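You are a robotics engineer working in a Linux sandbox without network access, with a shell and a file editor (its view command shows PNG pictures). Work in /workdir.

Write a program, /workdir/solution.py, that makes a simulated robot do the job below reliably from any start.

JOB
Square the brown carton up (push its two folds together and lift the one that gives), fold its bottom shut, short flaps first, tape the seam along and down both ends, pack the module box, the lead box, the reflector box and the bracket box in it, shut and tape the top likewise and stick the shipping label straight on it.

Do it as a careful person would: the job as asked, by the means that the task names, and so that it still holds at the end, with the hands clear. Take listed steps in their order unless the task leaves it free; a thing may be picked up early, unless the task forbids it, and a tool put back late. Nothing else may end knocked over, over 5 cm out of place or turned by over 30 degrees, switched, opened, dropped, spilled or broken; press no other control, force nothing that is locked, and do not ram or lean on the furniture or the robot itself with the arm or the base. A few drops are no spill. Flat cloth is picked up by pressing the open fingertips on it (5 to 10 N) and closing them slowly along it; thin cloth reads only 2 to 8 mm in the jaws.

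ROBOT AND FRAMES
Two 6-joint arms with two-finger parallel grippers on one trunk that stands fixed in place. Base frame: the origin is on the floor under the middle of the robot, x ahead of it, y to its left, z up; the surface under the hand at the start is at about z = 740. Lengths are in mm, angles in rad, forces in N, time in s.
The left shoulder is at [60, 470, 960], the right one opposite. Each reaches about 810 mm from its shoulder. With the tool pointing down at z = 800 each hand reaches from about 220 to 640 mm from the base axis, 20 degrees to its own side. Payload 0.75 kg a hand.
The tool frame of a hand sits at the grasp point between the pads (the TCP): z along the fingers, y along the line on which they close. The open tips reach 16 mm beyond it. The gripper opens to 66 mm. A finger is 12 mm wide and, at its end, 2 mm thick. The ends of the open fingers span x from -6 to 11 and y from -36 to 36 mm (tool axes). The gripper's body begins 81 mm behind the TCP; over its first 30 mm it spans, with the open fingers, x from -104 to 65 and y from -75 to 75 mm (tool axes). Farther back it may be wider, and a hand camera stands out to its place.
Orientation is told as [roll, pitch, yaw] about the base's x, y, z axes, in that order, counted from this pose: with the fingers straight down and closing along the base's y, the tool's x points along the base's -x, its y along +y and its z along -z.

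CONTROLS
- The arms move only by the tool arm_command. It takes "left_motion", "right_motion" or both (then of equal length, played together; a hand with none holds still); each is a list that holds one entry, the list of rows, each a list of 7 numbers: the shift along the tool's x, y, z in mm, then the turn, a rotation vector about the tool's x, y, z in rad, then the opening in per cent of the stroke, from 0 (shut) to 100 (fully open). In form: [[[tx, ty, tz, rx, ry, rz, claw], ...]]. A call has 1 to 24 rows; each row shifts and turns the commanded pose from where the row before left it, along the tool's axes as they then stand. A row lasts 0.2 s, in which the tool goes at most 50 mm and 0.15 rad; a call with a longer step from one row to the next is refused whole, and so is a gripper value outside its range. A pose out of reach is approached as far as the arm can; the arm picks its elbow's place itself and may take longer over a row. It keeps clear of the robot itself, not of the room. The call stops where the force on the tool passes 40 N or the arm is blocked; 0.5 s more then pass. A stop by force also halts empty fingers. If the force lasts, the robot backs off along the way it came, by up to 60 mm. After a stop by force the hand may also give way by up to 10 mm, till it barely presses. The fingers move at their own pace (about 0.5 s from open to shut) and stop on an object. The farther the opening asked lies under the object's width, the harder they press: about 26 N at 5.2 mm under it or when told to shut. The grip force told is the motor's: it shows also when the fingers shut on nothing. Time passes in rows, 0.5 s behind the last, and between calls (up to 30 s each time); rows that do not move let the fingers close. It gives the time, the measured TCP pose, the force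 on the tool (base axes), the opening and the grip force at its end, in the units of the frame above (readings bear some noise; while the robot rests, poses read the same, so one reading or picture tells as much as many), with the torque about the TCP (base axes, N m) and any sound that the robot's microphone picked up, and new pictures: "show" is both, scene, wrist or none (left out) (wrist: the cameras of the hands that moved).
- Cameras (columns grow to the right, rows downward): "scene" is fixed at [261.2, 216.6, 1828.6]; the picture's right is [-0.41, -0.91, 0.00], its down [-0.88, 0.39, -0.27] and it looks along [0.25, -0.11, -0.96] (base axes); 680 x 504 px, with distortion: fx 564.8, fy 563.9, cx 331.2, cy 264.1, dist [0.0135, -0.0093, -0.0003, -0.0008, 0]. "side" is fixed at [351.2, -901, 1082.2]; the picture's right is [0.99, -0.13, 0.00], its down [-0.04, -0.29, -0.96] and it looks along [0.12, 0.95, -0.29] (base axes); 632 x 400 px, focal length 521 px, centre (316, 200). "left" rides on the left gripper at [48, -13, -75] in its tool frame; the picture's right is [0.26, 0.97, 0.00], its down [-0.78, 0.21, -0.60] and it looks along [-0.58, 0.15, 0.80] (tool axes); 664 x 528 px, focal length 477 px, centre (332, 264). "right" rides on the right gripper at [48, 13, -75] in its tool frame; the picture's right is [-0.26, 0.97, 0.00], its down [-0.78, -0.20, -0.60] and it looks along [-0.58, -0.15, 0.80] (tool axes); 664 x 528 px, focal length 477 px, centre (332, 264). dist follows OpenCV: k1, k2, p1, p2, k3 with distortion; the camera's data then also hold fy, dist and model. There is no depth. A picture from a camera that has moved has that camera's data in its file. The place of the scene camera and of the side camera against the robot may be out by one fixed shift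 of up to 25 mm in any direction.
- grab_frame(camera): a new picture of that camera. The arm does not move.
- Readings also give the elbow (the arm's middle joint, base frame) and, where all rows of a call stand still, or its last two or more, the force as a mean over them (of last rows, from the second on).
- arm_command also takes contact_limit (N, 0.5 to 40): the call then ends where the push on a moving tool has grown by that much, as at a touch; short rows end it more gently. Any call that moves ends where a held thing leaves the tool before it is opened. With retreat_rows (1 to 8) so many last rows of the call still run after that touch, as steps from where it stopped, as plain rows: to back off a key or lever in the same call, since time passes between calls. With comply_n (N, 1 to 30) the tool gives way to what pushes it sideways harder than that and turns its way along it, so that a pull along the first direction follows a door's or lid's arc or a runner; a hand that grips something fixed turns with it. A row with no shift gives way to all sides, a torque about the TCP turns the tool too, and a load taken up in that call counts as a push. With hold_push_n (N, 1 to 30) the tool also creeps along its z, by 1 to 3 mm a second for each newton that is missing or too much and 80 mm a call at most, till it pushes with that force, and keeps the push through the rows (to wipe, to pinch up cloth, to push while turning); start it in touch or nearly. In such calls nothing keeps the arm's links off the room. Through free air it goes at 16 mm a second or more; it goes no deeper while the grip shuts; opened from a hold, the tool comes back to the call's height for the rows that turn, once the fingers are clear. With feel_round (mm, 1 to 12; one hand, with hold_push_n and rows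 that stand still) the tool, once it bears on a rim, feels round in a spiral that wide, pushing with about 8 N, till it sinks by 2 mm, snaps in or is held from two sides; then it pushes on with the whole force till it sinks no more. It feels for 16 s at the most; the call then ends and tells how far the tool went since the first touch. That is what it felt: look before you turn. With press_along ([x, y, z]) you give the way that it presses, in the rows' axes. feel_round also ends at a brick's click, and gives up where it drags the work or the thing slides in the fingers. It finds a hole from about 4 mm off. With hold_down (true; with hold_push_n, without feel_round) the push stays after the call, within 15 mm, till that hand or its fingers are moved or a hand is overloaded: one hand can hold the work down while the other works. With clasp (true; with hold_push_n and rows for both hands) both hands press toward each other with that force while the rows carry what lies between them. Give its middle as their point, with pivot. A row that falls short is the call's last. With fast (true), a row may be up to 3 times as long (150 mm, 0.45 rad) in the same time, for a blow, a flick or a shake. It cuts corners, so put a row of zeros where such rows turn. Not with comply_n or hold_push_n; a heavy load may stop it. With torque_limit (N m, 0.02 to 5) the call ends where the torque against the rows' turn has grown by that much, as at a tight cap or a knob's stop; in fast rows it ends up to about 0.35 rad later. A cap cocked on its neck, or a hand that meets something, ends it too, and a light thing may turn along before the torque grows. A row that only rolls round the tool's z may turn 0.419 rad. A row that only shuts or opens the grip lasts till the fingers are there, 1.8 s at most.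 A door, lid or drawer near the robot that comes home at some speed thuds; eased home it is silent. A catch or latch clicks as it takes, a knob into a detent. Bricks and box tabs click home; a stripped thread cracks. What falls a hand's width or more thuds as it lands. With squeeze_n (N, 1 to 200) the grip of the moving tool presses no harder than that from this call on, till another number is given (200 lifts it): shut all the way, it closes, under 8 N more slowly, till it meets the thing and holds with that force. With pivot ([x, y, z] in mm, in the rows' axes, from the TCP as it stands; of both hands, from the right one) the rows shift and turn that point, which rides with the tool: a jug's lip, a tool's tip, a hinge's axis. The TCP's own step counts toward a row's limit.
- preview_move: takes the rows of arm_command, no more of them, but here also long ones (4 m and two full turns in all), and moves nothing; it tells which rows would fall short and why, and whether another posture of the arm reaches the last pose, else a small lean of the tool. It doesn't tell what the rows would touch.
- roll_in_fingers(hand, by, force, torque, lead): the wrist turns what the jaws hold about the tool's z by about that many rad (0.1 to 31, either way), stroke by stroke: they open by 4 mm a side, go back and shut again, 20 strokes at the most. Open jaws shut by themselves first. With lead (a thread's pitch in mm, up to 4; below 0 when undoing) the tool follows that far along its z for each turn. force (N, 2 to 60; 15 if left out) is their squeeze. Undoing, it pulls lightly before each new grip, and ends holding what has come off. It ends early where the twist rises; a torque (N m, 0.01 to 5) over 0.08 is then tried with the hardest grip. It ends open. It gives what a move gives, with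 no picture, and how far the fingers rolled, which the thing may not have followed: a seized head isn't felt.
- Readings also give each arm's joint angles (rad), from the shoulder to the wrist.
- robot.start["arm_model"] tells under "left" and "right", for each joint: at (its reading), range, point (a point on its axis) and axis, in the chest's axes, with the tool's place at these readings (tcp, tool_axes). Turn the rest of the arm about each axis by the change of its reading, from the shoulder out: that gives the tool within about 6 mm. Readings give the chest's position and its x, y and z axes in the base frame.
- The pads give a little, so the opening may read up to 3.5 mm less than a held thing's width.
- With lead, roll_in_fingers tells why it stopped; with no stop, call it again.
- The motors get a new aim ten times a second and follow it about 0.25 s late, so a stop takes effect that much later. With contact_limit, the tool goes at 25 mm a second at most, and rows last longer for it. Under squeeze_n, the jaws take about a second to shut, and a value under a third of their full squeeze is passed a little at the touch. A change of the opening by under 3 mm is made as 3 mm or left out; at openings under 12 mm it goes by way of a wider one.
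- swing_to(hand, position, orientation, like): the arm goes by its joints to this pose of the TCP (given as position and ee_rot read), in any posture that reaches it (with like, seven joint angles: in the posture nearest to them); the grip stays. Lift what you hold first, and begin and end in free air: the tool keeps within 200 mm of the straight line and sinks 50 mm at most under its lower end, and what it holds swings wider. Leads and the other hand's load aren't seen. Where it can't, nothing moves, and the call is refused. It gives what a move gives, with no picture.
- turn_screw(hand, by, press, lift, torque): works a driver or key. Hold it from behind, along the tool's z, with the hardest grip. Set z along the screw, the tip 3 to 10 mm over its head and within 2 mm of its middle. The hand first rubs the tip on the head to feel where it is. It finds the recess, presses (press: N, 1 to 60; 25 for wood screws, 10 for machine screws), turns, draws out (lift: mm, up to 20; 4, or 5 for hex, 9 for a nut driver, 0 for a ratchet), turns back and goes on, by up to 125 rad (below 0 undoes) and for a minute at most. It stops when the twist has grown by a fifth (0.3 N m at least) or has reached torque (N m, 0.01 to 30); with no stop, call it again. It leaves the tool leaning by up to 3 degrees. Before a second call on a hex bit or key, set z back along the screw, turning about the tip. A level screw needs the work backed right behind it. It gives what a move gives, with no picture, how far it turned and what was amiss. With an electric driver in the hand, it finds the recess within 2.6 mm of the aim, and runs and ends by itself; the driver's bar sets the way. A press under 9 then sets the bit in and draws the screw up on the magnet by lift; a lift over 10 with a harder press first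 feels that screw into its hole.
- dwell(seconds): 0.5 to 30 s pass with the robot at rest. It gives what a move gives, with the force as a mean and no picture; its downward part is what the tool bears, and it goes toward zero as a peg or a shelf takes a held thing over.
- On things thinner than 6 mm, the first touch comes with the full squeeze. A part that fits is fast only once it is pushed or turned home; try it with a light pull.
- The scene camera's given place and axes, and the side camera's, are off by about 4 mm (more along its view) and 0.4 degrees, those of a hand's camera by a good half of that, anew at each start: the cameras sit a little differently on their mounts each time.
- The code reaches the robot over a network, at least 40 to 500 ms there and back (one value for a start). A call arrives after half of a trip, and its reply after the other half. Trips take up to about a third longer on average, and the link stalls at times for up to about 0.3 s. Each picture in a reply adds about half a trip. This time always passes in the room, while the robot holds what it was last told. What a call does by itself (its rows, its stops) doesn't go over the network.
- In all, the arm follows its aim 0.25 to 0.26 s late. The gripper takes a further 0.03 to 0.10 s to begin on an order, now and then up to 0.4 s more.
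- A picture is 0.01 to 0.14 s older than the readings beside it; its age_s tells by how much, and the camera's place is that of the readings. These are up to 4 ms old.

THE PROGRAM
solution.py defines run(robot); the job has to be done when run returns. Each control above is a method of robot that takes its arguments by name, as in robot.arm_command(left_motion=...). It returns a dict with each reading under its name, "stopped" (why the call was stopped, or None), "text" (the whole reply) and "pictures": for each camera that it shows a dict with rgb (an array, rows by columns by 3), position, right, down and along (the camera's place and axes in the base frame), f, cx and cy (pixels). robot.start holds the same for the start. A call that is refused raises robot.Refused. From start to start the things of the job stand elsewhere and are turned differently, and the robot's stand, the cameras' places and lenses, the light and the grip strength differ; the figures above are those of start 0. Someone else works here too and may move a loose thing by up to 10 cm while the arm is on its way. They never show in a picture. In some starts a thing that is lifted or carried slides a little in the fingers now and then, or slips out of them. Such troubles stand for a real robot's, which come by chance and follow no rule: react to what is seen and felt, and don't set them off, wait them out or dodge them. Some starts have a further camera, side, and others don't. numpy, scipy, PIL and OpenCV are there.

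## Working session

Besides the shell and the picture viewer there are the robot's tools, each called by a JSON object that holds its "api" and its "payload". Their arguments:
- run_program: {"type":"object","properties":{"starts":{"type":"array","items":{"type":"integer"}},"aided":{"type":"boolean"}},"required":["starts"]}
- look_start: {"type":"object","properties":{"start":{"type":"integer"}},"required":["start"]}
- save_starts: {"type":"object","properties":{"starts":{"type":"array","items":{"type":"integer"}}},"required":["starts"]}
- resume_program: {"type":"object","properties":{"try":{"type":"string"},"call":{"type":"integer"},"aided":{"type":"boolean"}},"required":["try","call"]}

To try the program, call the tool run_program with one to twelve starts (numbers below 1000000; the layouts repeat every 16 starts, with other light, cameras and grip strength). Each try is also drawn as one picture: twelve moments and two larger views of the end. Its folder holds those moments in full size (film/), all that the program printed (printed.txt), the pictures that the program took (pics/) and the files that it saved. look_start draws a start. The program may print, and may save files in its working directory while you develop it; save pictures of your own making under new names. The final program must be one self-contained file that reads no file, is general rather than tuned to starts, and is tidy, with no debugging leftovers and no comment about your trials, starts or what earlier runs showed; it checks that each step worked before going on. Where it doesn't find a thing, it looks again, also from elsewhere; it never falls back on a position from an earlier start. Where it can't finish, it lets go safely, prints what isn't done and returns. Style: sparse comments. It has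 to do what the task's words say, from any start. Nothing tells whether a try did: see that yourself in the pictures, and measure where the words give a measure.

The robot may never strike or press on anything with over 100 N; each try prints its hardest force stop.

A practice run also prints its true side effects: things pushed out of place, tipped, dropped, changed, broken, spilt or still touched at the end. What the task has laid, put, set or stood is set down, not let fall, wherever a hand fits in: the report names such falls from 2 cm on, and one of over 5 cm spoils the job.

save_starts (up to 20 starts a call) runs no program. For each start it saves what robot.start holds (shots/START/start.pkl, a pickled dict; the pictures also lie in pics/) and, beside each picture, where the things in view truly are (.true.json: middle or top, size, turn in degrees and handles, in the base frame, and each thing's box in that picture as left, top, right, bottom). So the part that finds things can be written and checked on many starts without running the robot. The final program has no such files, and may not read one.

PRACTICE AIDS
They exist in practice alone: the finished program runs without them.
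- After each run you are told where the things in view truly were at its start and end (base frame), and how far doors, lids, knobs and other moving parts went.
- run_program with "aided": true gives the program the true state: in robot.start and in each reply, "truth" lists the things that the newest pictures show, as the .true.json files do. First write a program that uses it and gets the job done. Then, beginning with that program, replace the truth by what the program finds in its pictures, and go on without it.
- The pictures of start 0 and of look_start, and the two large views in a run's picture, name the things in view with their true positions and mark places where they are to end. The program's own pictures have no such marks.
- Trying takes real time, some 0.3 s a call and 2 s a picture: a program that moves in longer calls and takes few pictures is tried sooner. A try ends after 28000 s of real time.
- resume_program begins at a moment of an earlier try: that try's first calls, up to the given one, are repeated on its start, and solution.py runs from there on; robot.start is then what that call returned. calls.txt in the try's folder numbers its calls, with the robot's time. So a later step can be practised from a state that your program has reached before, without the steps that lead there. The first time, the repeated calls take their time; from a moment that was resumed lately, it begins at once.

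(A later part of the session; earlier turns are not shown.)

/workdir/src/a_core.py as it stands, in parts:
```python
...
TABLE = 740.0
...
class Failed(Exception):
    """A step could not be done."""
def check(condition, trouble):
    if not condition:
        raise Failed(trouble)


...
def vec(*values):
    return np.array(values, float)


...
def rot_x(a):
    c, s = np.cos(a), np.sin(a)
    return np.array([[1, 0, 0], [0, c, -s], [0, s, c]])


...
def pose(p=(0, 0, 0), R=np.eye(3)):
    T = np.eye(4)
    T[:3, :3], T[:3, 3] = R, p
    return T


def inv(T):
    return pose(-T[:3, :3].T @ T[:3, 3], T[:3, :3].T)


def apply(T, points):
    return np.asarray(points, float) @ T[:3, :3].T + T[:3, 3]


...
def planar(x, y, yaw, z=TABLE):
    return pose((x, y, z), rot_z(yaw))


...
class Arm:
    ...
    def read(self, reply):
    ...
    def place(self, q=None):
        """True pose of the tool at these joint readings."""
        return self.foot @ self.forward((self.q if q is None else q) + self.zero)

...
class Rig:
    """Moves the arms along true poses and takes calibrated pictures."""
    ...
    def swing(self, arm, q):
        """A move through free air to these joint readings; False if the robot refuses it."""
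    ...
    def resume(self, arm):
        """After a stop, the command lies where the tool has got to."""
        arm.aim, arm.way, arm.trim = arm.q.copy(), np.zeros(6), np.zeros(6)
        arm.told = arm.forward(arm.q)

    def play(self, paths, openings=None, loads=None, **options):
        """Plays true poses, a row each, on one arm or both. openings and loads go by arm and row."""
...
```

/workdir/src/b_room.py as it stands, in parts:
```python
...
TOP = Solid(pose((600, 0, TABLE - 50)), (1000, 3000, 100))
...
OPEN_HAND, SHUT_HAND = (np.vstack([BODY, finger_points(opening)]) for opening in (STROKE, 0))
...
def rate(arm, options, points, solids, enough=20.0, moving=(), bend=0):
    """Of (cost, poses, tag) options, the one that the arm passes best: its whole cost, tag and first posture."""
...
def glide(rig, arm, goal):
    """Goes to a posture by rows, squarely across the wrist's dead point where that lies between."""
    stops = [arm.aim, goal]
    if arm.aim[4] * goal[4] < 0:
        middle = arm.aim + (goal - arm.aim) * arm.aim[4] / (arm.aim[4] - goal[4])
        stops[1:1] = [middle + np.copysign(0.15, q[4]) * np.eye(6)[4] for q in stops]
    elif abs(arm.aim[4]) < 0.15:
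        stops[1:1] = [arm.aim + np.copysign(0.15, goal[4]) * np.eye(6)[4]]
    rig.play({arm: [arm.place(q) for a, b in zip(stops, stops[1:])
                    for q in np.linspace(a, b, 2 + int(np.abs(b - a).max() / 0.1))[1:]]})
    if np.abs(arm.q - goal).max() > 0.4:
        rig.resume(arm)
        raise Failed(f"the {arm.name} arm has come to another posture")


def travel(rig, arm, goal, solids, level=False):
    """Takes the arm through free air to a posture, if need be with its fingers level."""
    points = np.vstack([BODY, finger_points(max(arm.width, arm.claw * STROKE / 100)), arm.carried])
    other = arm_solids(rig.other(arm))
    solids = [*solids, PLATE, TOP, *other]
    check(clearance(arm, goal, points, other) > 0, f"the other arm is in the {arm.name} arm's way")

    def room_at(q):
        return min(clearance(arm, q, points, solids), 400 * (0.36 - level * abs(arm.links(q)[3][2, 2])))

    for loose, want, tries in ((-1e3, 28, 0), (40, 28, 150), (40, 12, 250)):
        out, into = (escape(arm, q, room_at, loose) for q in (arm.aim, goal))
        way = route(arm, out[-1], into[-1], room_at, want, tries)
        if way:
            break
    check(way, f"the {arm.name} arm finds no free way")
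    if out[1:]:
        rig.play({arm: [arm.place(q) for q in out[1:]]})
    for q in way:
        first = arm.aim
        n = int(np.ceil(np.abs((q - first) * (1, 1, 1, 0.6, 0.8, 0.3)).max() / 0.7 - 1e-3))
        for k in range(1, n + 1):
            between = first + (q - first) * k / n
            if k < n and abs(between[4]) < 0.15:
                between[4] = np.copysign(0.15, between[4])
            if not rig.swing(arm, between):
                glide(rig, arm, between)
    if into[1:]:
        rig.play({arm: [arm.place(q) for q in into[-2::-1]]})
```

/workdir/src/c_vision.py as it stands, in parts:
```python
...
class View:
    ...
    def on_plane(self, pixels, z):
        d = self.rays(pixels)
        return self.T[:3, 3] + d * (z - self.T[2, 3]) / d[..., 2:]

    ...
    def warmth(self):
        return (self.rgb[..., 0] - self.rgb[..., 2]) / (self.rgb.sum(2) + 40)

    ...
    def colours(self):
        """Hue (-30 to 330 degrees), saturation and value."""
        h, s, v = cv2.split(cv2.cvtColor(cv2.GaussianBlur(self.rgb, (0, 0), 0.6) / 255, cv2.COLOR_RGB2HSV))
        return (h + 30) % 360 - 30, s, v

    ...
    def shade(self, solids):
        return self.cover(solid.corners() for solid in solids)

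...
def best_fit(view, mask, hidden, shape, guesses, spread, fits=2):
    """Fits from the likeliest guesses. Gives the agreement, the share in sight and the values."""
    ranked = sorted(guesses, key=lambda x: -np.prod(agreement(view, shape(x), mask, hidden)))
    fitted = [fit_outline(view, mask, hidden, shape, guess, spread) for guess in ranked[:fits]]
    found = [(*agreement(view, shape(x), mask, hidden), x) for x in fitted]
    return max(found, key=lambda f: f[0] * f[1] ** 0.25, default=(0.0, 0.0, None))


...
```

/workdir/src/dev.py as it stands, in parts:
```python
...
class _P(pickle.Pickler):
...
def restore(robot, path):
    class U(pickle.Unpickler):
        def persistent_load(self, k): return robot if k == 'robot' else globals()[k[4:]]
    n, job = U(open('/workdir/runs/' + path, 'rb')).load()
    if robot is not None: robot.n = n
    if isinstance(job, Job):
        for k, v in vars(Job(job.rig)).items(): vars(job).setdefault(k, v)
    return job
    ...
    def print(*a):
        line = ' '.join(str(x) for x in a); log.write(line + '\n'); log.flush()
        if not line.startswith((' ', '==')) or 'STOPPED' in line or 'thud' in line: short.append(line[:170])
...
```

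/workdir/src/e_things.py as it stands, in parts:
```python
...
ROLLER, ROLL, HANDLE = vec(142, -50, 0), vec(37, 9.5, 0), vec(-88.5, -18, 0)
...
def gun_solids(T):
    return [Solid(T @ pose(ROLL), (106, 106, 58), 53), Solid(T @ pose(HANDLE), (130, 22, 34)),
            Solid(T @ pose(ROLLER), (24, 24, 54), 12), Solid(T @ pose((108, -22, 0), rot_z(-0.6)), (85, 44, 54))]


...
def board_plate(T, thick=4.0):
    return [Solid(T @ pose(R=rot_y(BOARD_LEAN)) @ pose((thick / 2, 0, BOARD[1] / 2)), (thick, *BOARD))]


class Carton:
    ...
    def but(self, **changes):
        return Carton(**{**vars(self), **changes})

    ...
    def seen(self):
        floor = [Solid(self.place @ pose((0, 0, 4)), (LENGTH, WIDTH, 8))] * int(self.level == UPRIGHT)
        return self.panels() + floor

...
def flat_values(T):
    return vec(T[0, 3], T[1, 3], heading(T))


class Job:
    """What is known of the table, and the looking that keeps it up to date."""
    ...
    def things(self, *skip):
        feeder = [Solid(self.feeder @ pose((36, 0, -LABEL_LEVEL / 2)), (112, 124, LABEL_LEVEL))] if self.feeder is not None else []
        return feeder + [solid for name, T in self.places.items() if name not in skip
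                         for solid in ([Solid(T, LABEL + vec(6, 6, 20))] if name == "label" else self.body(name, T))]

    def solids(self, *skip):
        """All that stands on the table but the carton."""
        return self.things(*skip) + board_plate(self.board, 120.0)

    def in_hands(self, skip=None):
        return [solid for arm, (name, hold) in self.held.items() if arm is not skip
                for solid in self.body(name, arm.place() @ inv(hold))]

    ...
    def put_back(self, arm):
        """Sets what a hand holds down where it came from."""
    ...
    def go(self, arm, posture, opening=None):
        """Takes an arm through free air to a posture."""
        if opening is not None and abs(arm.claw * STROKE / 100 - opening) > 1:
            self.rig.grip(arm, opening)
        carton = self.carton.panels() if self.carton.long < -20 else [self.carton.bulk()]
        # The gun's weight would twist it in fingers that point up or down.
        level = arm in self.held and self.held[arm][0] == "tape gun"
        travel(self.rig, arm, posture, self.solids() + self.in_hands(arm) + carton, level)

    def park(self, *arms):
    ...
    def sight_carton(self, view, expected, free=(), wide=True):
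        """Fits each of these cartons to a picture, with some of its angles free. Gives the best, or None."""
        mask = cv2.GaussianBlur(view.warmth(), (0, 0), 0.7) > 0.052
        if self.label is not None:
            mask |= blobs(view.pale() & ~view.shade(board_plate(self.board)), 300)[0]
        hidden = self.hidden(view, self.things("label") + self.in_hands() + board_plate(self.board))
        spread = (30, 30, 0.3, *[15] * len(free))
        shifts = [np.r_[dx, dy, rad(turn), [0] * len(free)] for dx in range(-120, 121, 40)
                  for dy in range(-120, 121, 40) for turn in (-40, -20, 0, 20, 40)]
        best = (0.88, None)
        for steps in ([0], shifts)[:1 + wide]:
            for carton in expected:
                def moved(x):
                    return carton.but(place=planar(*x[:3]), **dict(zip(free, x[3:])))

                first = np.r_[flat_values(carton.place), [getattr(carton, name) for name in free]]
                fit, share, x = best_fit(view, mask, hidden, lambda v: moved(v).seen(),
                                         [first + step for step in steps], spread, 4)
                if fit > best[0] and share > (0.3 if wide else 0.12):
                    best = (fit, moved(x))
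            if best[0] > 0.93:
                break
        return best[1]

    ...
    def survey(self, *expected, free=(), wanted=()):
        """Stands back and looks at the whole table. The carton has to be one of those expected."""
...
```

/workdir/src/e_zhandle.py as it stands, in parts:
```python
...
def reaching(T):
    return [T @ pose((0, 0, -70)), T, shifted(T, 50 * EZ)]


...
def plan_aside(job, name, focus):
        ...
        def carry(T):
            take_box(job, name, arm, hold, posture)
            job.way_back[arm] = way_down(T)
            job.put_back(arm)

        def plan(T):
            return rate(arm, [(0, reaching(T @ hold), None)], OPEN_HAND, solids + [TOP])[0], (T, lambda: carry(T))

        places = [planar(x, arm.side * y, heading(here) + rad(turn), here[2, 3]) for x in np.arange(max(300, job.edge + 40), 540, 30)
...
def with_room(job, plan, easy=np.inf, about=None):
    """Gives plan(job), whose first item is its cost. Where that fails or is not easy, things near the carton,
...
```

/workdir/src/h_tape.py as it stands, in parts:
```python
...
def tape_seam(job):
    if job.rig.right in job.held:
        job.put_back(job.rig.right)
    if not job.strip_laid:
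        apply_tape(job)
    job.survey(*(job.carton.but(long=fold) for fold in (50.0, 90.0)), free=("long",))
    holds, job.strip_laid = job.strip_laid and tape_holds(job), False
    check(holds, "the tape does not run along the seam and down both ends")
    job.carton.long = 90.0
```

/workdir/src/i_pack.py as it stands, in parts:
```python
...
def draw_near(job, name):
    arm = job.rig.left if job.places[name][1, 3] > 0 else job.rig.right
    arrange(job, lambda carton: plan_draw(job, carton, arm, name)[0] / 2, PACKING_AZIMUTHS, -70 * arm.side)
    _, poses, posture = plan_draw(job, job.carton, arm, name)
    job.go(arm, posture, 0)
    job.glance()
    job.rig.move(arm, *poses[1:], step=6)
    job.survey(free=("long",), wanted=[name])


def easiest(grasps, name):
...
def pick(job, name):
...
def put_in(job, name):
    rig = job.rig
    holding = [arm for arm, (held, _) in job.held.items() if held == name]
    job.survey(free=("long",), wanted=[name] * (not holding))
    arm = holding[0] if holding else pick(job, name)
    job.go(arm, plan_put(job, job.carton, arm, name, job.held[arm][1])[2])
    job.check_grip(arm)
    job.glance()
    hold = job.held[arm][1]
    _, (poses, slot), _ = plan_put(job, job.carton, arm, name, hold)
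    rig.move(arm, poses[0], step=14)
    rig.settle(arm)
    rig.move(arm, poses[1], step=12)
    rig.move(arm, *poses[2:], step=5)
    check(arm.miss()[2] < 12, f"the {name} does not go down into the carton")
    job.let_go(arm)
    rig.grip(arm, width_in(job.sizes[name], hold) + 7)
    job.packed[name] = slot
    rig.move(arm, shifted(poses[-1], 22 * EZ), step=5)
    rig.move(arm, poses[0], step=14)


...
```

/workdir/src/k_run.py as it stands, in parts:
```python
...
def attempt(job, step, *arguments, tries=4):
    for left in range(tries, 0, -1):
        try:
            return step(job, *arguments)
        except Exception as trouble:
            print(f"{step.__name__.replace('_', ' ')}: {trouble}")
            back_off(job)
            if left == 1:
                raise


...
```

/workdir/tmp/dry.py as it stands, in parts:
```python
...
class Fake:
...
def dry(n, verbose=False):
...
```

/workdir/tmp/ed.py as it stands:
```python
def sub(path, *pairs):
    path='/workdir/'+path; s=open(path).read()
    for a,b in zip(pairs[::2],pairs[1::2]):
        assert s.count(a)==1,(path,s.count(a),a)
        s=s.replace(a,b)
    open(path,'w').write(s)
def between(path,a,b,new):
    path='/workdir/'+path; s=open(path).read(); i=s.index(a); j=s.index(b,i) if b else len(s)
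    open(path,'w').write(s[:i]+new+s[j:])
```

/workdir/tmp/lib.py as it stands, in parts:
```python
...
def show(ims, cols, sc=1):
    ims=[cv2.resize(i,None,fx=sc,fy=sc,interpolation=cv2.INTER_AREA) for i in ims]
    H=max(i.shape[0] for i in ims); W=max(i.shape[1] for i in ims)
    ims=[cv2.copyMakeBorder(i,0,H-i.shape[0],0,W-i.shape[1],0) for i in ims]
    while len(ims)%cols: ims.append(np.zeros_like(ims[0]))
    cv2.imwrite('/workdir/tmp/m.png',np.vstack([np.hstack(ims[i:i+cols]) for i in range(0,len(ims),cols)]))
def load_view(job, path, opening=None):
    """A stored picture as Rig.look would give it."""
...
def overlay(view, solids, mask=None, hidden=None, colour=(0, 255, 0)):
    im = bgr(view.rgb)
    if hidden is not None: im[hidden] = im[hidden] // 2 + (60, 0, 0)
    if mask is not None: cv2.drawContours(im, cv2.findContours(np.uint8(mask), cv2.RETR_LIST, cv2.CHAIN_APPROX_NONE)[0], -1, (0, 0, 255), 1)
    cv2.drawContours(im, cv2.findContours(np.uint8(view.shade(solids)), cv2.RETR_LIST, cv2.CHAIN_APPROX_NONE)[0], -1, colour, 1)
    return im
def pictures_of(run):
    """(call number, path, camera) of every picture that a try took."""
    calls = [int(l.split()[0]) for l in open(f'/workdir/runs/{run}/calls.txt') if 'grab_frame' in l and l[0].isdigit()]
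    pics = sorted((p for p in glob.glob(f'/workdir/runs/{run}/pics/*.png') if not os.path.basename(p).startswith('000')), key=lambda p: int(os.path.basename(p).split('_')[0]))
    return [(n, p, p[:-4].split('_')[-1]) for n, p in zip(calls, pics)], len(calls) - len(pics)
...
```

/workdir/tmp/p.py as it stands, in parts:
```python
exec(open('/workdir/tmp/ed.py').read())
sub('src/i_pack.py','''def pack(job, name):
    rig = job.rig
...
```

View /workdir/tmp/m.png

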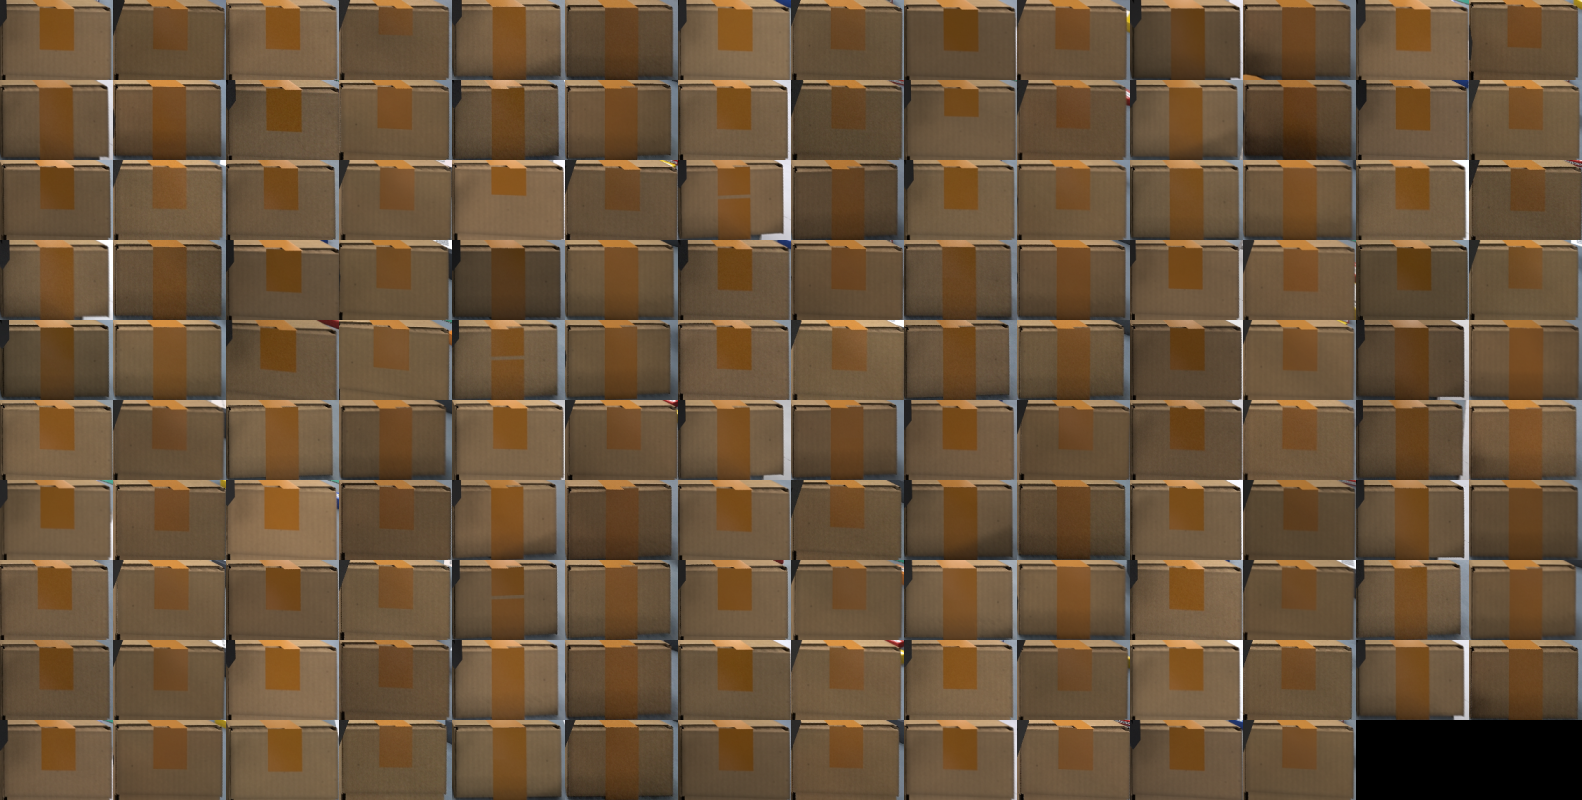

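```bash
cd /workdir && cat > tmp/a3.py <<'E'
exec(open('/workdir/tmp/lib.py').read())
run='116_start60'; P,_=pictures_of(run); job=restore(None,run+'/ck_failed.pkl'); ims=[]
for n,p,c in P:
    if n>60 and c=='right':
        v=load_view(job,p,66); e=job.carton.but(angle=22.0)
        mask = cv2.GaussianBlur(v.warmth(), (0, 0), 0.7) > 0.052
        hidden = job.hidden(v, job.things("label") + board_plate(job.board))
        moved=lambda x: e.but(place=planar(*x[:3]),angle=x[3])
        fit,share,x=best_fit(v,mask,hidden,lambda x: moved(x).seen(),[np.r_[flat_values(e.place),22]],(30,30,.3,15))
        print(n,p,fit,share,x,flat_values(e.place))
        ims.append(overlay(v,moved(x).seen(),mask,hidden))
show(ims,3,1)
E
python3 tmp/a3.py
```

```text
109 /workdir/runs/116_start60/pics/132_right.png 0.9930180019013933 0.0006075328343648978 [467.4  84.7   0.   22.3] [469.2  83.6   0. ]
150 /workdir/runs/116_start60/pics/178_right.png 0.9929484759115447 0.0006103332595874304 [466.7  85.4   0.   23.1] [469.2  83.6   0. ]
191 /workdir/runs/116_start60/pics/222_right.png 0.9935723013420131 0.000600604288037374 [467.6  85.2   0.   23. ] [469.2  83.6   0. ]
```

View /workdir/tmp/m.png

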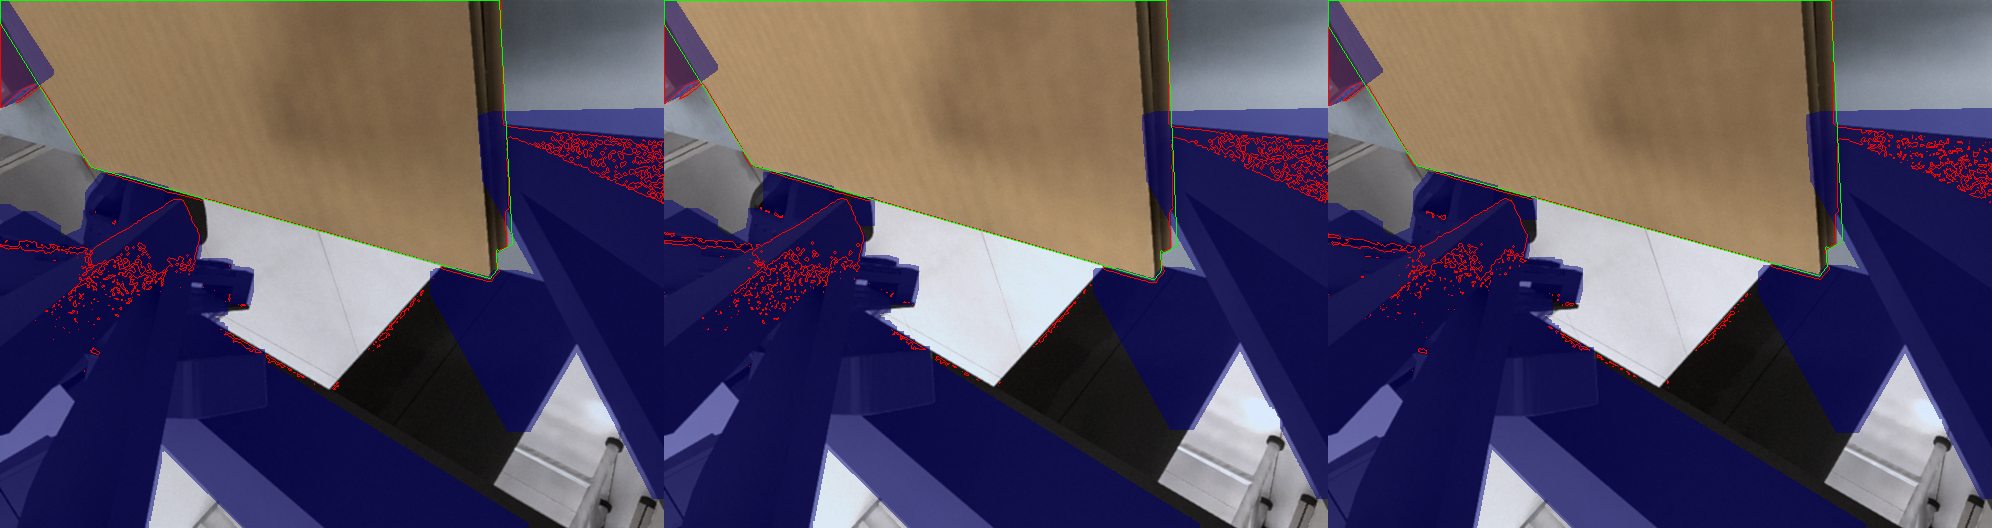

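```bash
cd /workdir && cat > tmp/e1.py <<'E'
exec(open('/workdir/tmp/ed.py').read())
sub('src/e_things.py', "share > (0.3 if wide else 0.12):", "share > (0.3 if wide else 0.12 * (view.arm is None)):")
E
python3 tmp/e1.py; cat > tmp/a3.py <<'E'
import sys; sys.argv=sys.argv[:1]
exec(open('/workdir/tmp/dry.py').read().split("if __name__")[0])
np.set_printoptions(precision=2)
robot=Fake(5); job=restore(robot,'116_start69/ck_01_take_stock.pkl'); JOB=job; RIG=job.rig; RIG.robot=robot
_sw=Rig.swing
def sw(rig,arm,q):
    print(arm.name,'from',arm.aim,'to',q,'at',arm.place(q)[:3,3].round(), 'axis',arm.place(q)[:3,2]); return _sw(rig,arm,q)
Rig.swing=sw
_go=Job.go
def go(job,arm,q,*a): print('GO',arm.name,q); _go(job,arm,q,*a)
Job.go=go
_,way,plans=with_room(job, plan_flat_place, 2.0)
E
python3 tmp/a3.py; sed -n 60,75p runs/116_start69/calls.txt; grep -c REFUSED runs/11[26]*/log.txt runs/109*/log.txt | tr '\n' ' '; cat runs/11[26]*/log.txt runs/109*/log.txt | grep -o "REFUSED.*" | cut -c1-80 | sort | uniq -c
```

```text
GO left [ 0.77  0.83  1.14 -0.62  0.98 -1.72]
left from [-0.9  -0.39  1.89 -0.    1.64 -0.9 ] to [-0.34  0.02  1.64 -0.21  1.42 -1.17] at [ 404.  629. 1033.] axis [-0.01  0.16 -0.99]
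left from [-0.34  0.02  1.64 -0.21  1.42 -1.17] to [ 0.21  0.43  1.39 -0.41  1.2  -1.44] at [560. 434. 946.] axis [ 0.18  0.3  -0.94]
left from [ 0.21  0.43  1.39 -0.41  1.2  -1.44] to [ 0.77  0.83  1.14 -0.62  0.98 -1.72] at [544. 132. 825.] axis [ 0.47  0.17 -0.87]
GO left [-0.59  0.27  2.26 -2.21 -0.56 -1.84]
left from [ 0.72  0.91  1.02 -0.6   0.98 -1.79] to [ 0.06  0.51  1.62 -1.52  0.15 -1.68] at [682. 469. 925.] axis [ 0.83  0.12 -0.54]
left from [ 0.06  0.51  1.62 -1.52  0.15 -1.68] to [-0.59  0.1   2.22 -2.43 -0.7  -1.57] at [410. 604. 874.] axis [ 0.45 -0.21 -0.87]
left from [-0.59  0.1   2.22 -2.43 -0.7  -1.57] to [-0.59  0.27  2.26 -2.21 -0.56 -1.84] at [410. 604. 814.] axis [ 0.45 -0.21 -0.87]
   (aside) lead box [420. 600. -25.]
GO left [-0.9  -0.39  1.89 -0.    1.64 -0.9 ]
left from [-0.68  0.23  2.31 -2.21 -0.59 -1.92] to [-0.75  0.03  2.17 -1.47  0.15 -1.58] at [379. 818. 962.] axis [ 0.45  0.66 -0.6 ]
left from [-0.75  0.03  2.17 -1.47  0.15 -1.58] to [-0.83 -0.18  2.03 -0.74  0.89 -1.24] at [ 242.  819. 1032.] axis [-0.09  0.65 -0.76]
left from [-0.83 -0.18  2.03 -0.74  0.89 -1.24] to [-0.9  -0.39  1.89  0.    1.64 -0.9 ] at [ 217.  654. 1081.] axis [ 0.02 -0.04 -1.  ]
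60 85.6 s swing_to
61 87.1 s swing_to
62 88.6 s swing_to
63 88.9 s grab_frame
64 90.5 s arm_command
65 91.5 s arm_command
66 91.7 s grab_frame
67 93.9 s arm_command
68 95.4 s arm_command
69 97.6 s arm_command
70 100.9 s arm_command
71 103.2 s arm_command
72 103.5 s grab_frame
73 104.2 s grab_frame
74 107.5 s swing_to
75 113.3 s arm_command
runs/112_start47/log.txt:0 runs/112_start48/log.txt:0 runs/112_start49/log.txt:0 runs/112_start50/log.txt:0 runs/112_start51/log.txt:1 runs/112_start52/log.txt:0 runs/112_start53/log.txt:2 runs/112_start55/log.txt:0 runs/112_start56/log.txt:0 runs/112_start57/log.txt:0 runs/112_start58/log.txt:0 runs/112_start70/log.txt:0 runs/116_start59/log.txt:0 runs/116_start60/log.txt:0 runs/116_start61/log.txt:0 runs/116_start62/log.txt:0 runs/116_start63/log.txt:0 runs/116_start64/log.txt:0 runs/116_start65/log.txt:0 runs/116_start66/log.txt:0 runs/116_start67/log.txt:0 runs/116_start68/log.txt:0 runs/116_start69/log.txt:3 runs/116_start71/log.txt:0 runs/109_start35/log.txt:0 runs/109_start36/log.txt:0 runs/109_start37/log.txt:2 runs/109_start38/log.txt:0 runs/109_start39/log.txt:0 runs/109_start40/log.txt:0 runs/109_start41/log.txt:1 runs/109_start42/log.txt:0 runs/109_start43/log.txt:1 runs/109_start44/log.txt:0 runs/109_start45/log.txt:0 runs/109_start46/log.txt:1      11 REFUSED it found no way there; nothing moved
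```

```bash
cd /workdir && cat > tmp/e1.py <<'E'
exec(open('/workdir/tmp/ed.py').read())
sub('src/b_room.py', '''    """Goes to a posture by rows, squarely across the wrist's dead point where that lies between."""''',
 '''    """Goes to a posture by rows, squarely across the wrist's dead point where that lies between. Tells whether it gets there."""''',
'''    if np.abs(arm.q - goal).max() > 0.4:
        rig.resume(arm)
        raise Failed(f"the {arm.name} arm has come to another posture")
''', '''    if np.abs(arm.q - goal).max() < 0.4:
        return True
    rig.resume(arm)
    return False
''',
'''    """Takes the arm through free air to a posture, if need be with its fingers level."""''',
'''    """Takes the arm through free air to a posture, if need be with its fingers level. Tells whether it gets there."""''',
'''            if not rig.swing(arm, between):
                glide(rig, arm, between)
''', '''            if not (rig.swing(arm, between) or glide(rig, arm, between)):
                return False
''',
'''        rig.play({arm: [arm.place(q) for q in into[-2::-1]]})
''', '''        rig.play({arm: [arm.place(q) for q in into[-2::-1]]})
    return True
''')
sub('src/e_things.py', '''        travel(self.rig, arm, posture, self.solids() + self.in_hands(arm) + carton, level)
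''', '''        check(any(travel(self.rig, arm, posture, self.solids() + self.in_hands(arm) + carton, level) for _ in range(3)),
              f"the {arm.name} arm has come to another posture")
''')
sub('src/e_zhandle.py', '''            return rate(arm, [(0, reaching(T @ hold), None)], OPEN_HAND, solids + [TOP])[0], (T, lambda: carry(T))
''', '''            cost, _, there = rate(arm, [(0, reaching(T @ hold), None)], OPEN_HAND, solids + [TOP])
            return cost + 2 * (there[4] * posture[4] < 0), (T, lambda: carry(T))
''')
sub('src/h_tape.py', '''    if job.rig.right in job.held:
        job.put_back(job.rig.right)
    if not job.strip_laid:''', '''    if not job.strip_laid:''')
sub('src/i_pack.py', '''    holding = [arm for arm, (held, _) in job.held.items() if held == name]
    job.survey(free=("long",), wanted=[name] * (not holding))
    arm = holding[0] if holding else pick(job, name)
''', '''    job.survey(free=("long",), wanted=[name])
    arm = pick(job, name)
''')
sub('src/k_run.py', '''        try:
            return step(job, *arguments)
''', '''        try:
            for arm in [arm for arm, (name, _) in job.held.items() if name != "label"]:
                job.put_back(arm)
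            return step(job, *arguments)
''')
E
python3 tmp/e1.py; grep -n "travel(" src/*.py; cat > tmp/a3.py <<'E'
exec(open('/workdir/tmp/lib.py').read())
job=restore(None,'112_start55/ck_failed.pkl'); v=load_view(job,'112_start55/pics/972_scene.png')
hub=v.on_plane(vec(626,240)/2-0.25,TABLE+50); end=v.on_plane(vec(785,155)/2-0.25,TABLE+43); print(hub,end)
d=hub-end; yaw=np.arctan2(d[1],d[0])+np.arctan2(27.5,190); T=planar(0,0,yaw,TABLE+27)@pose(R=rot_x(np.pi)); T[:2,3]=(hub-T[:3,:3]@ROLL)[:2]; print(T,np.degrees(yaw))
for px in ((680,181),(716,218),(700,236),(605,338),(588,343),(600,238)): print(apply(inv(T),v.on_plane(vec(*px)/2-.25,TABLE+56)))
h,s,val=v.colours()
for px in ((650,240),(600,205),(620,215),(750,185),(590,352),(800,260),(560,260)): print(px,[round(float(a[px[1]//2,px[0]//2]),2) for a in (h,s,val)])
P,_=pictures_of('112_start55'); ims=[overlay(v,gun_solids(T))[40:240,240:440]]
ims=[cv2.resize(ims[0],None,fx=3,fy=3)]
for n,p,c in P:
    if n>733 and c!='scene':
        w=load_view(job,p,66) if c!='side' else None
        if w and w.shade(gun_solids(T)).sum()>15000 and len(ims)<6: ims.append(overlay(w,gun_solids(T))); print(p)
show(ims,3,0.9)
E
python3 tmp/a3.py
```

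```text
src/b_room.py:251:def travel(rig, arm, goal, solids, level=False):
src/e_things.py:178:        check(any(travel(self.rig, arm, posture, self.solids() + self.in_hands(arm) + carton, level) for _ in range(3)),
[ 594.4 -158.6  790. ] [ 516.9 -328.   783. ]
[[   0.3    1.     0.   574.8]
 [   1.    -0.3   -0.  -191.5]
 [   0.     0.    -1.   767. ]
 [   0.     0.     0.     1. ]] 73.64040965730543
[-42.5  22.2 -29. ]
[-43.8 -31.1 -29. ]
[-19.2 -35.8 -29. ]
[119.2 -59.4 -29. ]
[134.8 -53.1 -29. ]
[ 57.   24.7 -29. ]
(650, 240) [213.94, 0.03, 0.61]
(600, 205) [30.98, 0.69, 0.71]
(620, 215) [2.74, 0.64, 0.73]
(750, 185) [1.96, 0.6, 0.78]
(590, 352) [26.12, 0.12, 0.17]
(800, 260) [215.74, 0.15, 0.58]
(560, 260) [210.76, 0.11, 0.42]
/workdir/runs/112_start55/pics/791_right.png
/workdir/runs/112_start55/pics/797_right.png
/workdir/runs/112_start55/pics/812_right.png
/workdir/runs/112_start55/pics/826_right.png
/workdir/runs/112_start55/pics/841_left.png
```

View /workdir/tmp/m.png

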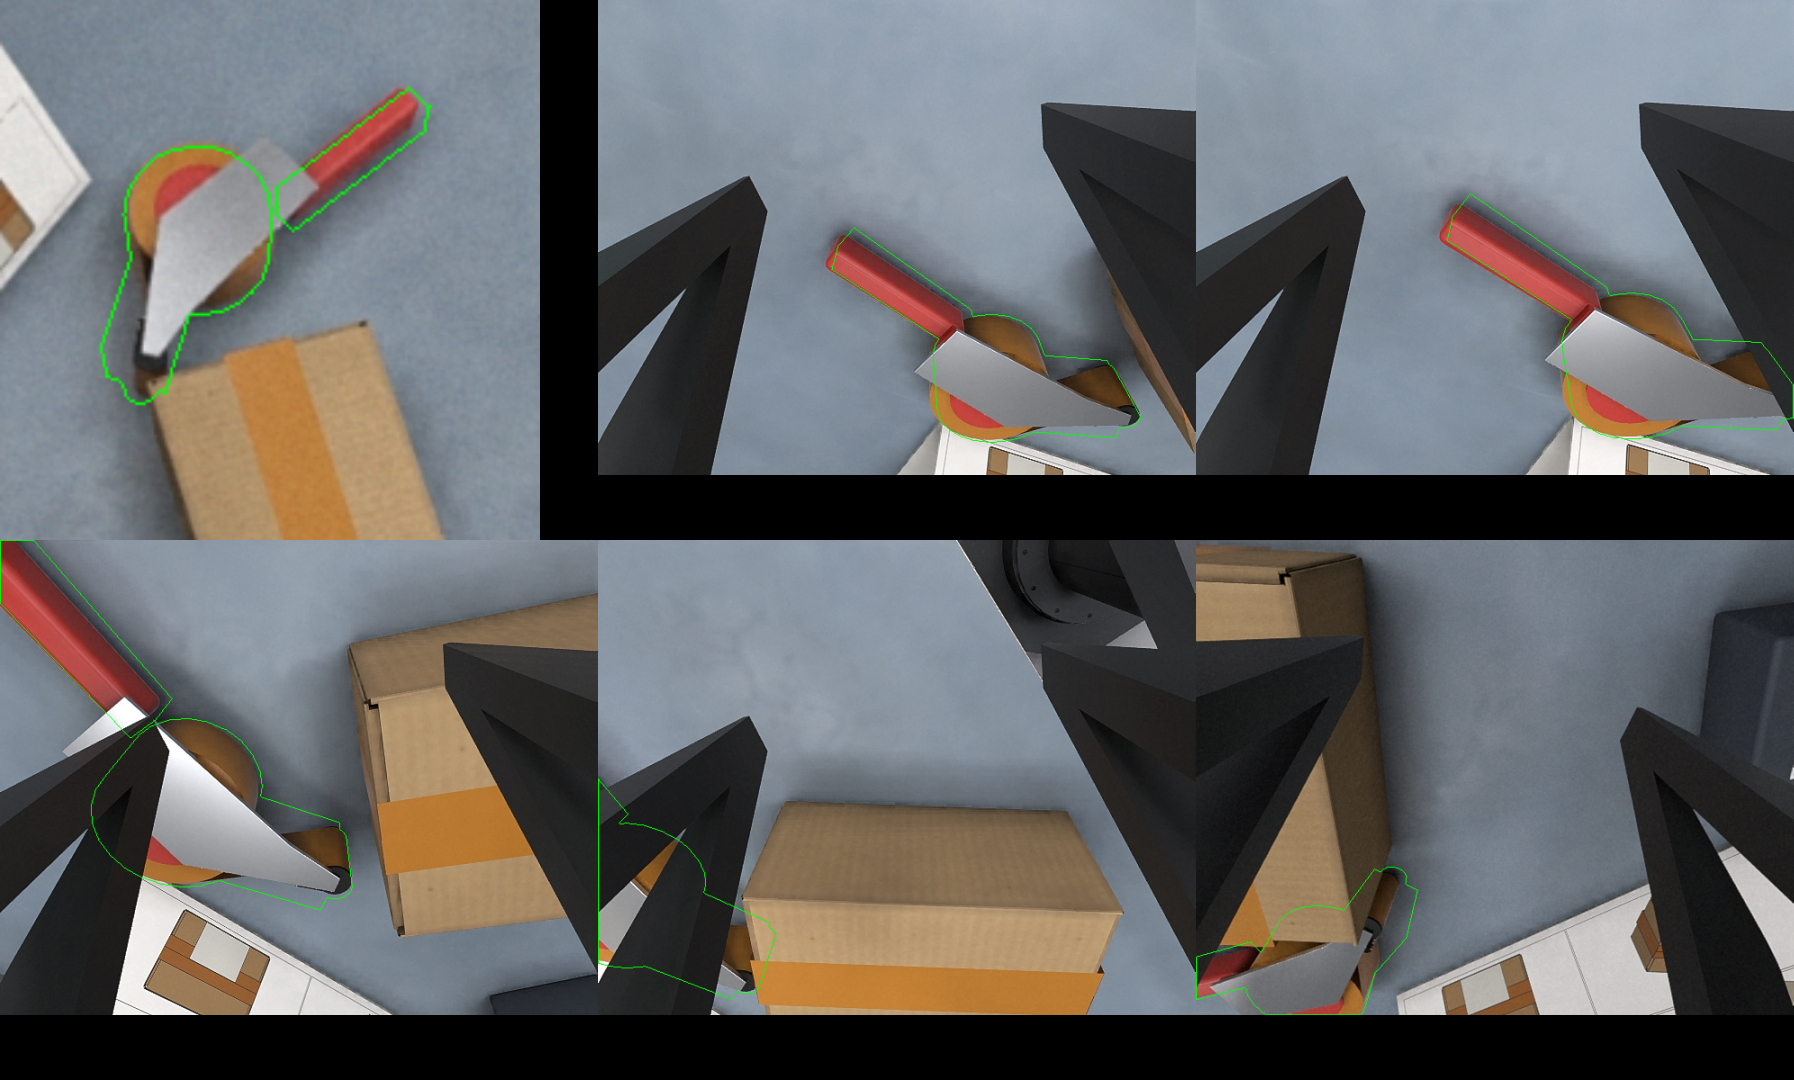

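```bash
cd /workdir && grep -l -E "thud|left the tool" runs/1*/log.txt runs/09*/log.txt runs/1*/printed.txt | tr '\n' ' '; echo; grep -E "thud" runs/*/log.txt | cut -c1-150; ls -d runs/*start54; cat runs/110_start54/printed.txt | cut -c1-200; sed -n 1,2000p runs/110_start54/calls.txt | awk '{print $1,$2,$4}' | sed -n 215,330p | tr '\n' ';'
```

```text
runs/106_start21/log.txt runs/109_start42/log.txt runs/109_start43/log.txt runs/112_start52/log.txt runs/112_start55/log.txt runs/112_start58/log.txt runs/116_start61/log.txt runs/094_start0/log.txt runs/094_start7/log.txt runs/106_start21/printed.txt runs/109_start42/printed.txt runs/109_start43/printed.txt runs/110_start54/printed.txt runs/112_start52/printed.txt runs/112_start55/printed.txt runs/112_start58/printed.txt runs/116_start61/printed.txt 
runs/112_start55/log.txt:   #732 swing_to: heard: thud
runs/110_start54
open flat: stopped in row 4 (right hand): the force on the tool passed its limit at 40 N (the readings are from after the stop); the commanded pose is now the measured one
tape seam: stopped in row 15 (right hand): the held thing left the tool; the commanded pose is now the measured one
215 541.5 swing_to;216 543.2 swing_to;217 544.9 swing_to;218 546.6 swing_to;219 548.4 swing_to;220 550.2 swing_to;221 552.0 swing_to;222 553.8 swing_to;223 554.0 grab_frame;224 557.2 swing_to;225 558.8 swing_to;226 560.4 swing_to;227 561.9 swing_to;228 563.4 swing_to;229 564.8 swing_to;230 565.1 grab_frame;231 566.9 arm_command;232 569.8 arm_command;233 572.5 arm_command;234 574.6 arm_command;235 605.4 dwell;236 636.1 dwell;237 666.8 dwell;238 697.5 dwell;239 700.9 arm_command;240 702.4 swing_to;241 703.9 swing_to;242 705.4 swing_to;243 707.0 swing_to;244 708.6 swing_to;245 710.2 swing_to;246 710.4 grab_frame;247 712.5 arm_command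;248 714.5 swing_to;249 716.5 swing_to;250 718.5 swing_to;251 718.7 grab_frame;252 720.3 arm_command;253 721.3 arm_command;254 722.2 arm_command;255 723.1 arm_command;256 724.9 arm_command;257 726.4 arm_command;258 730.6 arm_command;259 734.5 arm_command;260 736.2 arm_command;261 737.8 swing_to;262 739.3 swing_to;263 740.8 swing_to;264 742.4 swing_to;265 742.6 grab_frame;266 747.4 arm_command;267 749.3 swing_to;268 749.5 grab_frame;269 752.6 arm_command;270 753.5 arm_command;271 754.5 arm_command;272 755.4 arm_command;273 756.3 arm_command;274 757.4 arm_command;275 758.3 arm_command;276 759.2 arm_command;277 760.2 arm_command;278 762.5 arm_command;279 763.5 arm_command;280 764.4 arm_command;281 768.3 arm_command;282 769.3 arm_command;283 769.5 grab_frame;284 773.6 arm_command;285 777.5 arm_command;286 778.9 arm_command;287 780.0 arm_command;288 781.5 arm_command;289 783.0 swing_to;290 784.8 swing_to;291 786.2 swing_to;292 787.1 arm_command;293 788.7 arm_command;294 790.0 arm_command;295 791.2 arm_command;296 796.3 arm_command;297 801.3 arm_command;298 802.2 arm_command;299 803.1 arm_command;300 804.1 arm_command;301 805.0 arm_command;302 806.0 arm_command;303 807.0 arm_command;304 807.9 arm_command;305 808.8 arm_command;306 811.0 arm_command;307 814.3 arm_command;308 818.0 arm_command;309 823.1 arm_command;310 824.9 arm_command;311 826.0 arm_command;312 827.4 swing_to;313 828.8 swing_to;314 833.0 arm_command;315 837.0 arm_command;316 840.2 arm_command;317 843.3 arm_command;318 844.9 swing_to;319 846.5 swing_to;320 848.0 swing_to;321 850.0 swing_to;322 852.0 swing_to;323 853.9 swing_to;324 854.2 grab_frame;325 856.5 arm_command;326 858.5 swing_to;327 860.5 swing_to;328 862.5 swing_to;329 862.7 grab_frame;330 864.5 arm_command;
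```

```bash
cd /workdir && grep -E "left the tool" runs/*/log.txt | grep -v "STOPPED" | cut -c1-170; echo; grep -B3 -E "left the tool.*STOPPED" runs/*/log.txt | grep -E "ck_|glance|left the" | cut -c1-130;  sed -n 330,420p runs/110_start54/calls.txt | awk '{print $1,$2,$4}'  | tr '\n' ';'; ls runs/110_start54/film
```

```text
runs/094_start0/log.txt:make square: stopped in row 14 (right hand): the held thing left the tool; the commanded pose is now the measured one
runs/094_start7/log.txt:make square: stopped in row 15 (right hand): the held thing left the tool; the commanded pose is now the measured one
runs/109_start42/log.txt:pack: stopped in row 7 (right hand): the held thing left the tool; the commanded pose is now the measured one
runs/112_start55/log.txt:tape seam: stopped in row 13 (right hand): the held thing left the tool; the commanded pose is now the measured one

runs/094_start0/log.txt-== ck_03_stand_up: call 151 t 251 cpu 23
runs/094_start0/log.txt-  glance [160] | true [420.  76. 866.] az 88 axis [   0    0 -100] th 55 
runs/094_start0/log.txt:   #161 arm_command: stopped in row 14 (right hand): the held thing left the tool; the commanded pose is n
runs/094_start7/log.txt-== ck_03_stand_up: call 149 t 259 cpu 16
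runs/094_start7/log.txt-  glance [158] | true [422.  32. 866.] az 88 axis [   0    0 -100] th 52 
runs/094_start7/log.txt:   #159 arm_command: stopped in row 15 (right hand): the held thing left the tool; the commanded pose is n
runs/106_start21/log.txt-== ck_03_stand_up: call 181 t 305 cpu 14
runs/106_start21/log.txt-  glance [189] | true [415. 120. 866.] az 88 axis [   0    0 -100] th 56 
runs/106_start21/log.txt:   #193 arm_command: stopped in row 3 (left hand): the held thing left the tool; the commanded pose is no
runs/109_start42/log.txt-  glance [542] | true [402.  -4. 792.] az -16 axis [  0   0 100] th 87 bb=90 bt=-56 fb=90 ft=-58
runs/109_start42/log.txt-== ck_13_pack: call 555 t 1270 cpu 55
runs/109_start42/log.txt:   #566 arm_command: stopped in row 7 (right hand): the held thing left the tool; the commanded pose is n
runs/109_start43/log.txt-== ck_03_stand_up: call 131 t 181 cpu 12
runs/109_start43/log.txt-  glance [141] | true [416.  20. 866.] az 89 axis [   0    0 -100] th 53 
runs/109_start43/log.txt:   #144 arm_command: stopped in row 3 (left hand): the held thing left the tool; the commanded pose is no
runs/112_start52/log.txt-== ck_03_stand_up: call 117 t 168 cpu 10
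runs/112_start52/log.txt-  glance [125] | true [420.  50. 866.] az 88 axis [   0    0 -100] th 55 
runs/112_start52/log.txt:   #126 arm_command: stopped in row 9 (left hand): the held thing left the tool; the commanded pose is no
runs/112_start55/log.txt:   #733 arm_command: stopped in row 13 (right hand): the held thing left the tool; the commanded pose is 
runs/112_start58/log.txt-  glance [182] | true [ 417. -100.  866.] az 88 axis [   0    0 -100] th 51 
runs/112_start58/log.txt-  glance [205] | true [409. -11. 866.] az 65 axis [   0    0 -100] th 86 
runs/112_start58/log.txt:   #210 arm_command: stopped in row 1 (right hand): the held thing left the tool; the commanded pose is n
runs/116_start61/log.txt-== ck_03_stand_up: call 136 t 217 cpu 11
runs/116_start61/log.txt-  glance [145] | true [416.  19. 866.] az 88 axis [   0    0 -100] th 55 
runs/116_start61/log.txt:   #149 arm_command: stopped in row 3 (right hand): the held thing left the tool; the commanded pose is n
330 864.5 arm_command;331 865.4 arm_command;332 867.4 arm_command;333 868.9 arm_command;334 873.1 arm_command;335 877.0 arm_command;336 878.7 arm_command;337 880.3 swing_to;338 881.8 swing_to;339 883.4 swing_to;340 884.9 swing_to;341 885.1 grab_frame;342 889.9 arm_command;343 891.4 swing_to;344 892.8 swing_to;345 893.0 grab_frame;346 896.1 arm_command;347 897.0 arm_command;348 897.9 arm_command;349 898.9 arm_command;350 899.8 arm_command;351 900.7 arm_command;352 901.7 arm_command;353 902.6 arm_command;354 903.5 arm_command;355 905.9 arm_command;356 906.8 arm_command;357 907.8 arm_command;358 911.7 arm_command;359 912.7 arm_command;360 913.0 grab_frame;361 917.0 arm_command;362 921.0 arm_command;363 922.3 arm_command;364 923.5 arm_command;365 925.0 arm_command;366 926.5 swing_to;367 928.2 swing_to;368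 929.6 swing_to;369 930.7 arm_command;370 932.2 arm_command;371 933.5 arm_command;372 934.7 arm_command;373 939.9 arm_command;374 944.8 arm_command;375 945.7 arm_command;376 946.7 arm_command;377 947.6 arm_command;378 948.7 arm_command;379 949.7 arm_command;380 950.6 arm_command;381 951.6 arm_command;382 953.8 arm_command;383 957.1 arm_command;384 960.5 arm_command;385 965.6 arm_command;386 967.4 arm_command;387 968.6 arm_command;388 970.4 swing_to;389 971.5 swing_to;390 975.7 arm_command;391 979.6 arm_command;392 982.0 arm_command;393 983.7 arm_command;394 985.3 swing_to;395 986.8 swing_to;396 988.3 swing_to;397 990.3 swing_to;398 992.3 swing_to;399 994.3 swing_to;400 994.5 grab_frame;401 995.2 grab_frame;402 997.1 arm_command;403 998.8 swing_to;404 1000.4 swing_to;405 1002.1 swing_to;406 1003.3 dwell;407 1003.5 grab_frame;408 1005.2 arm_command;409 1007.0 swing_to;410 1008.7 swing_to;411 1009.9 dwell;412 1010.1 grab_frame;413 1011.9 swing_to;414 1013.6 swing_to;415 1015.2 swing_to;416 1017.0 swing_to;417 1018.7 swing_to;418 1018.9 grab_frame;419 1019.5 grab_frame;420 1022.3 arm_command;00_0s.png
01_289s.png
02_932s.png
03_1118s.png
04_1289s.png
05_1370s.png
06_1627s.png
07_1851s.png
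08_2017s.png
09_2101s.png
10_2102s.png
11_2126s.png
```

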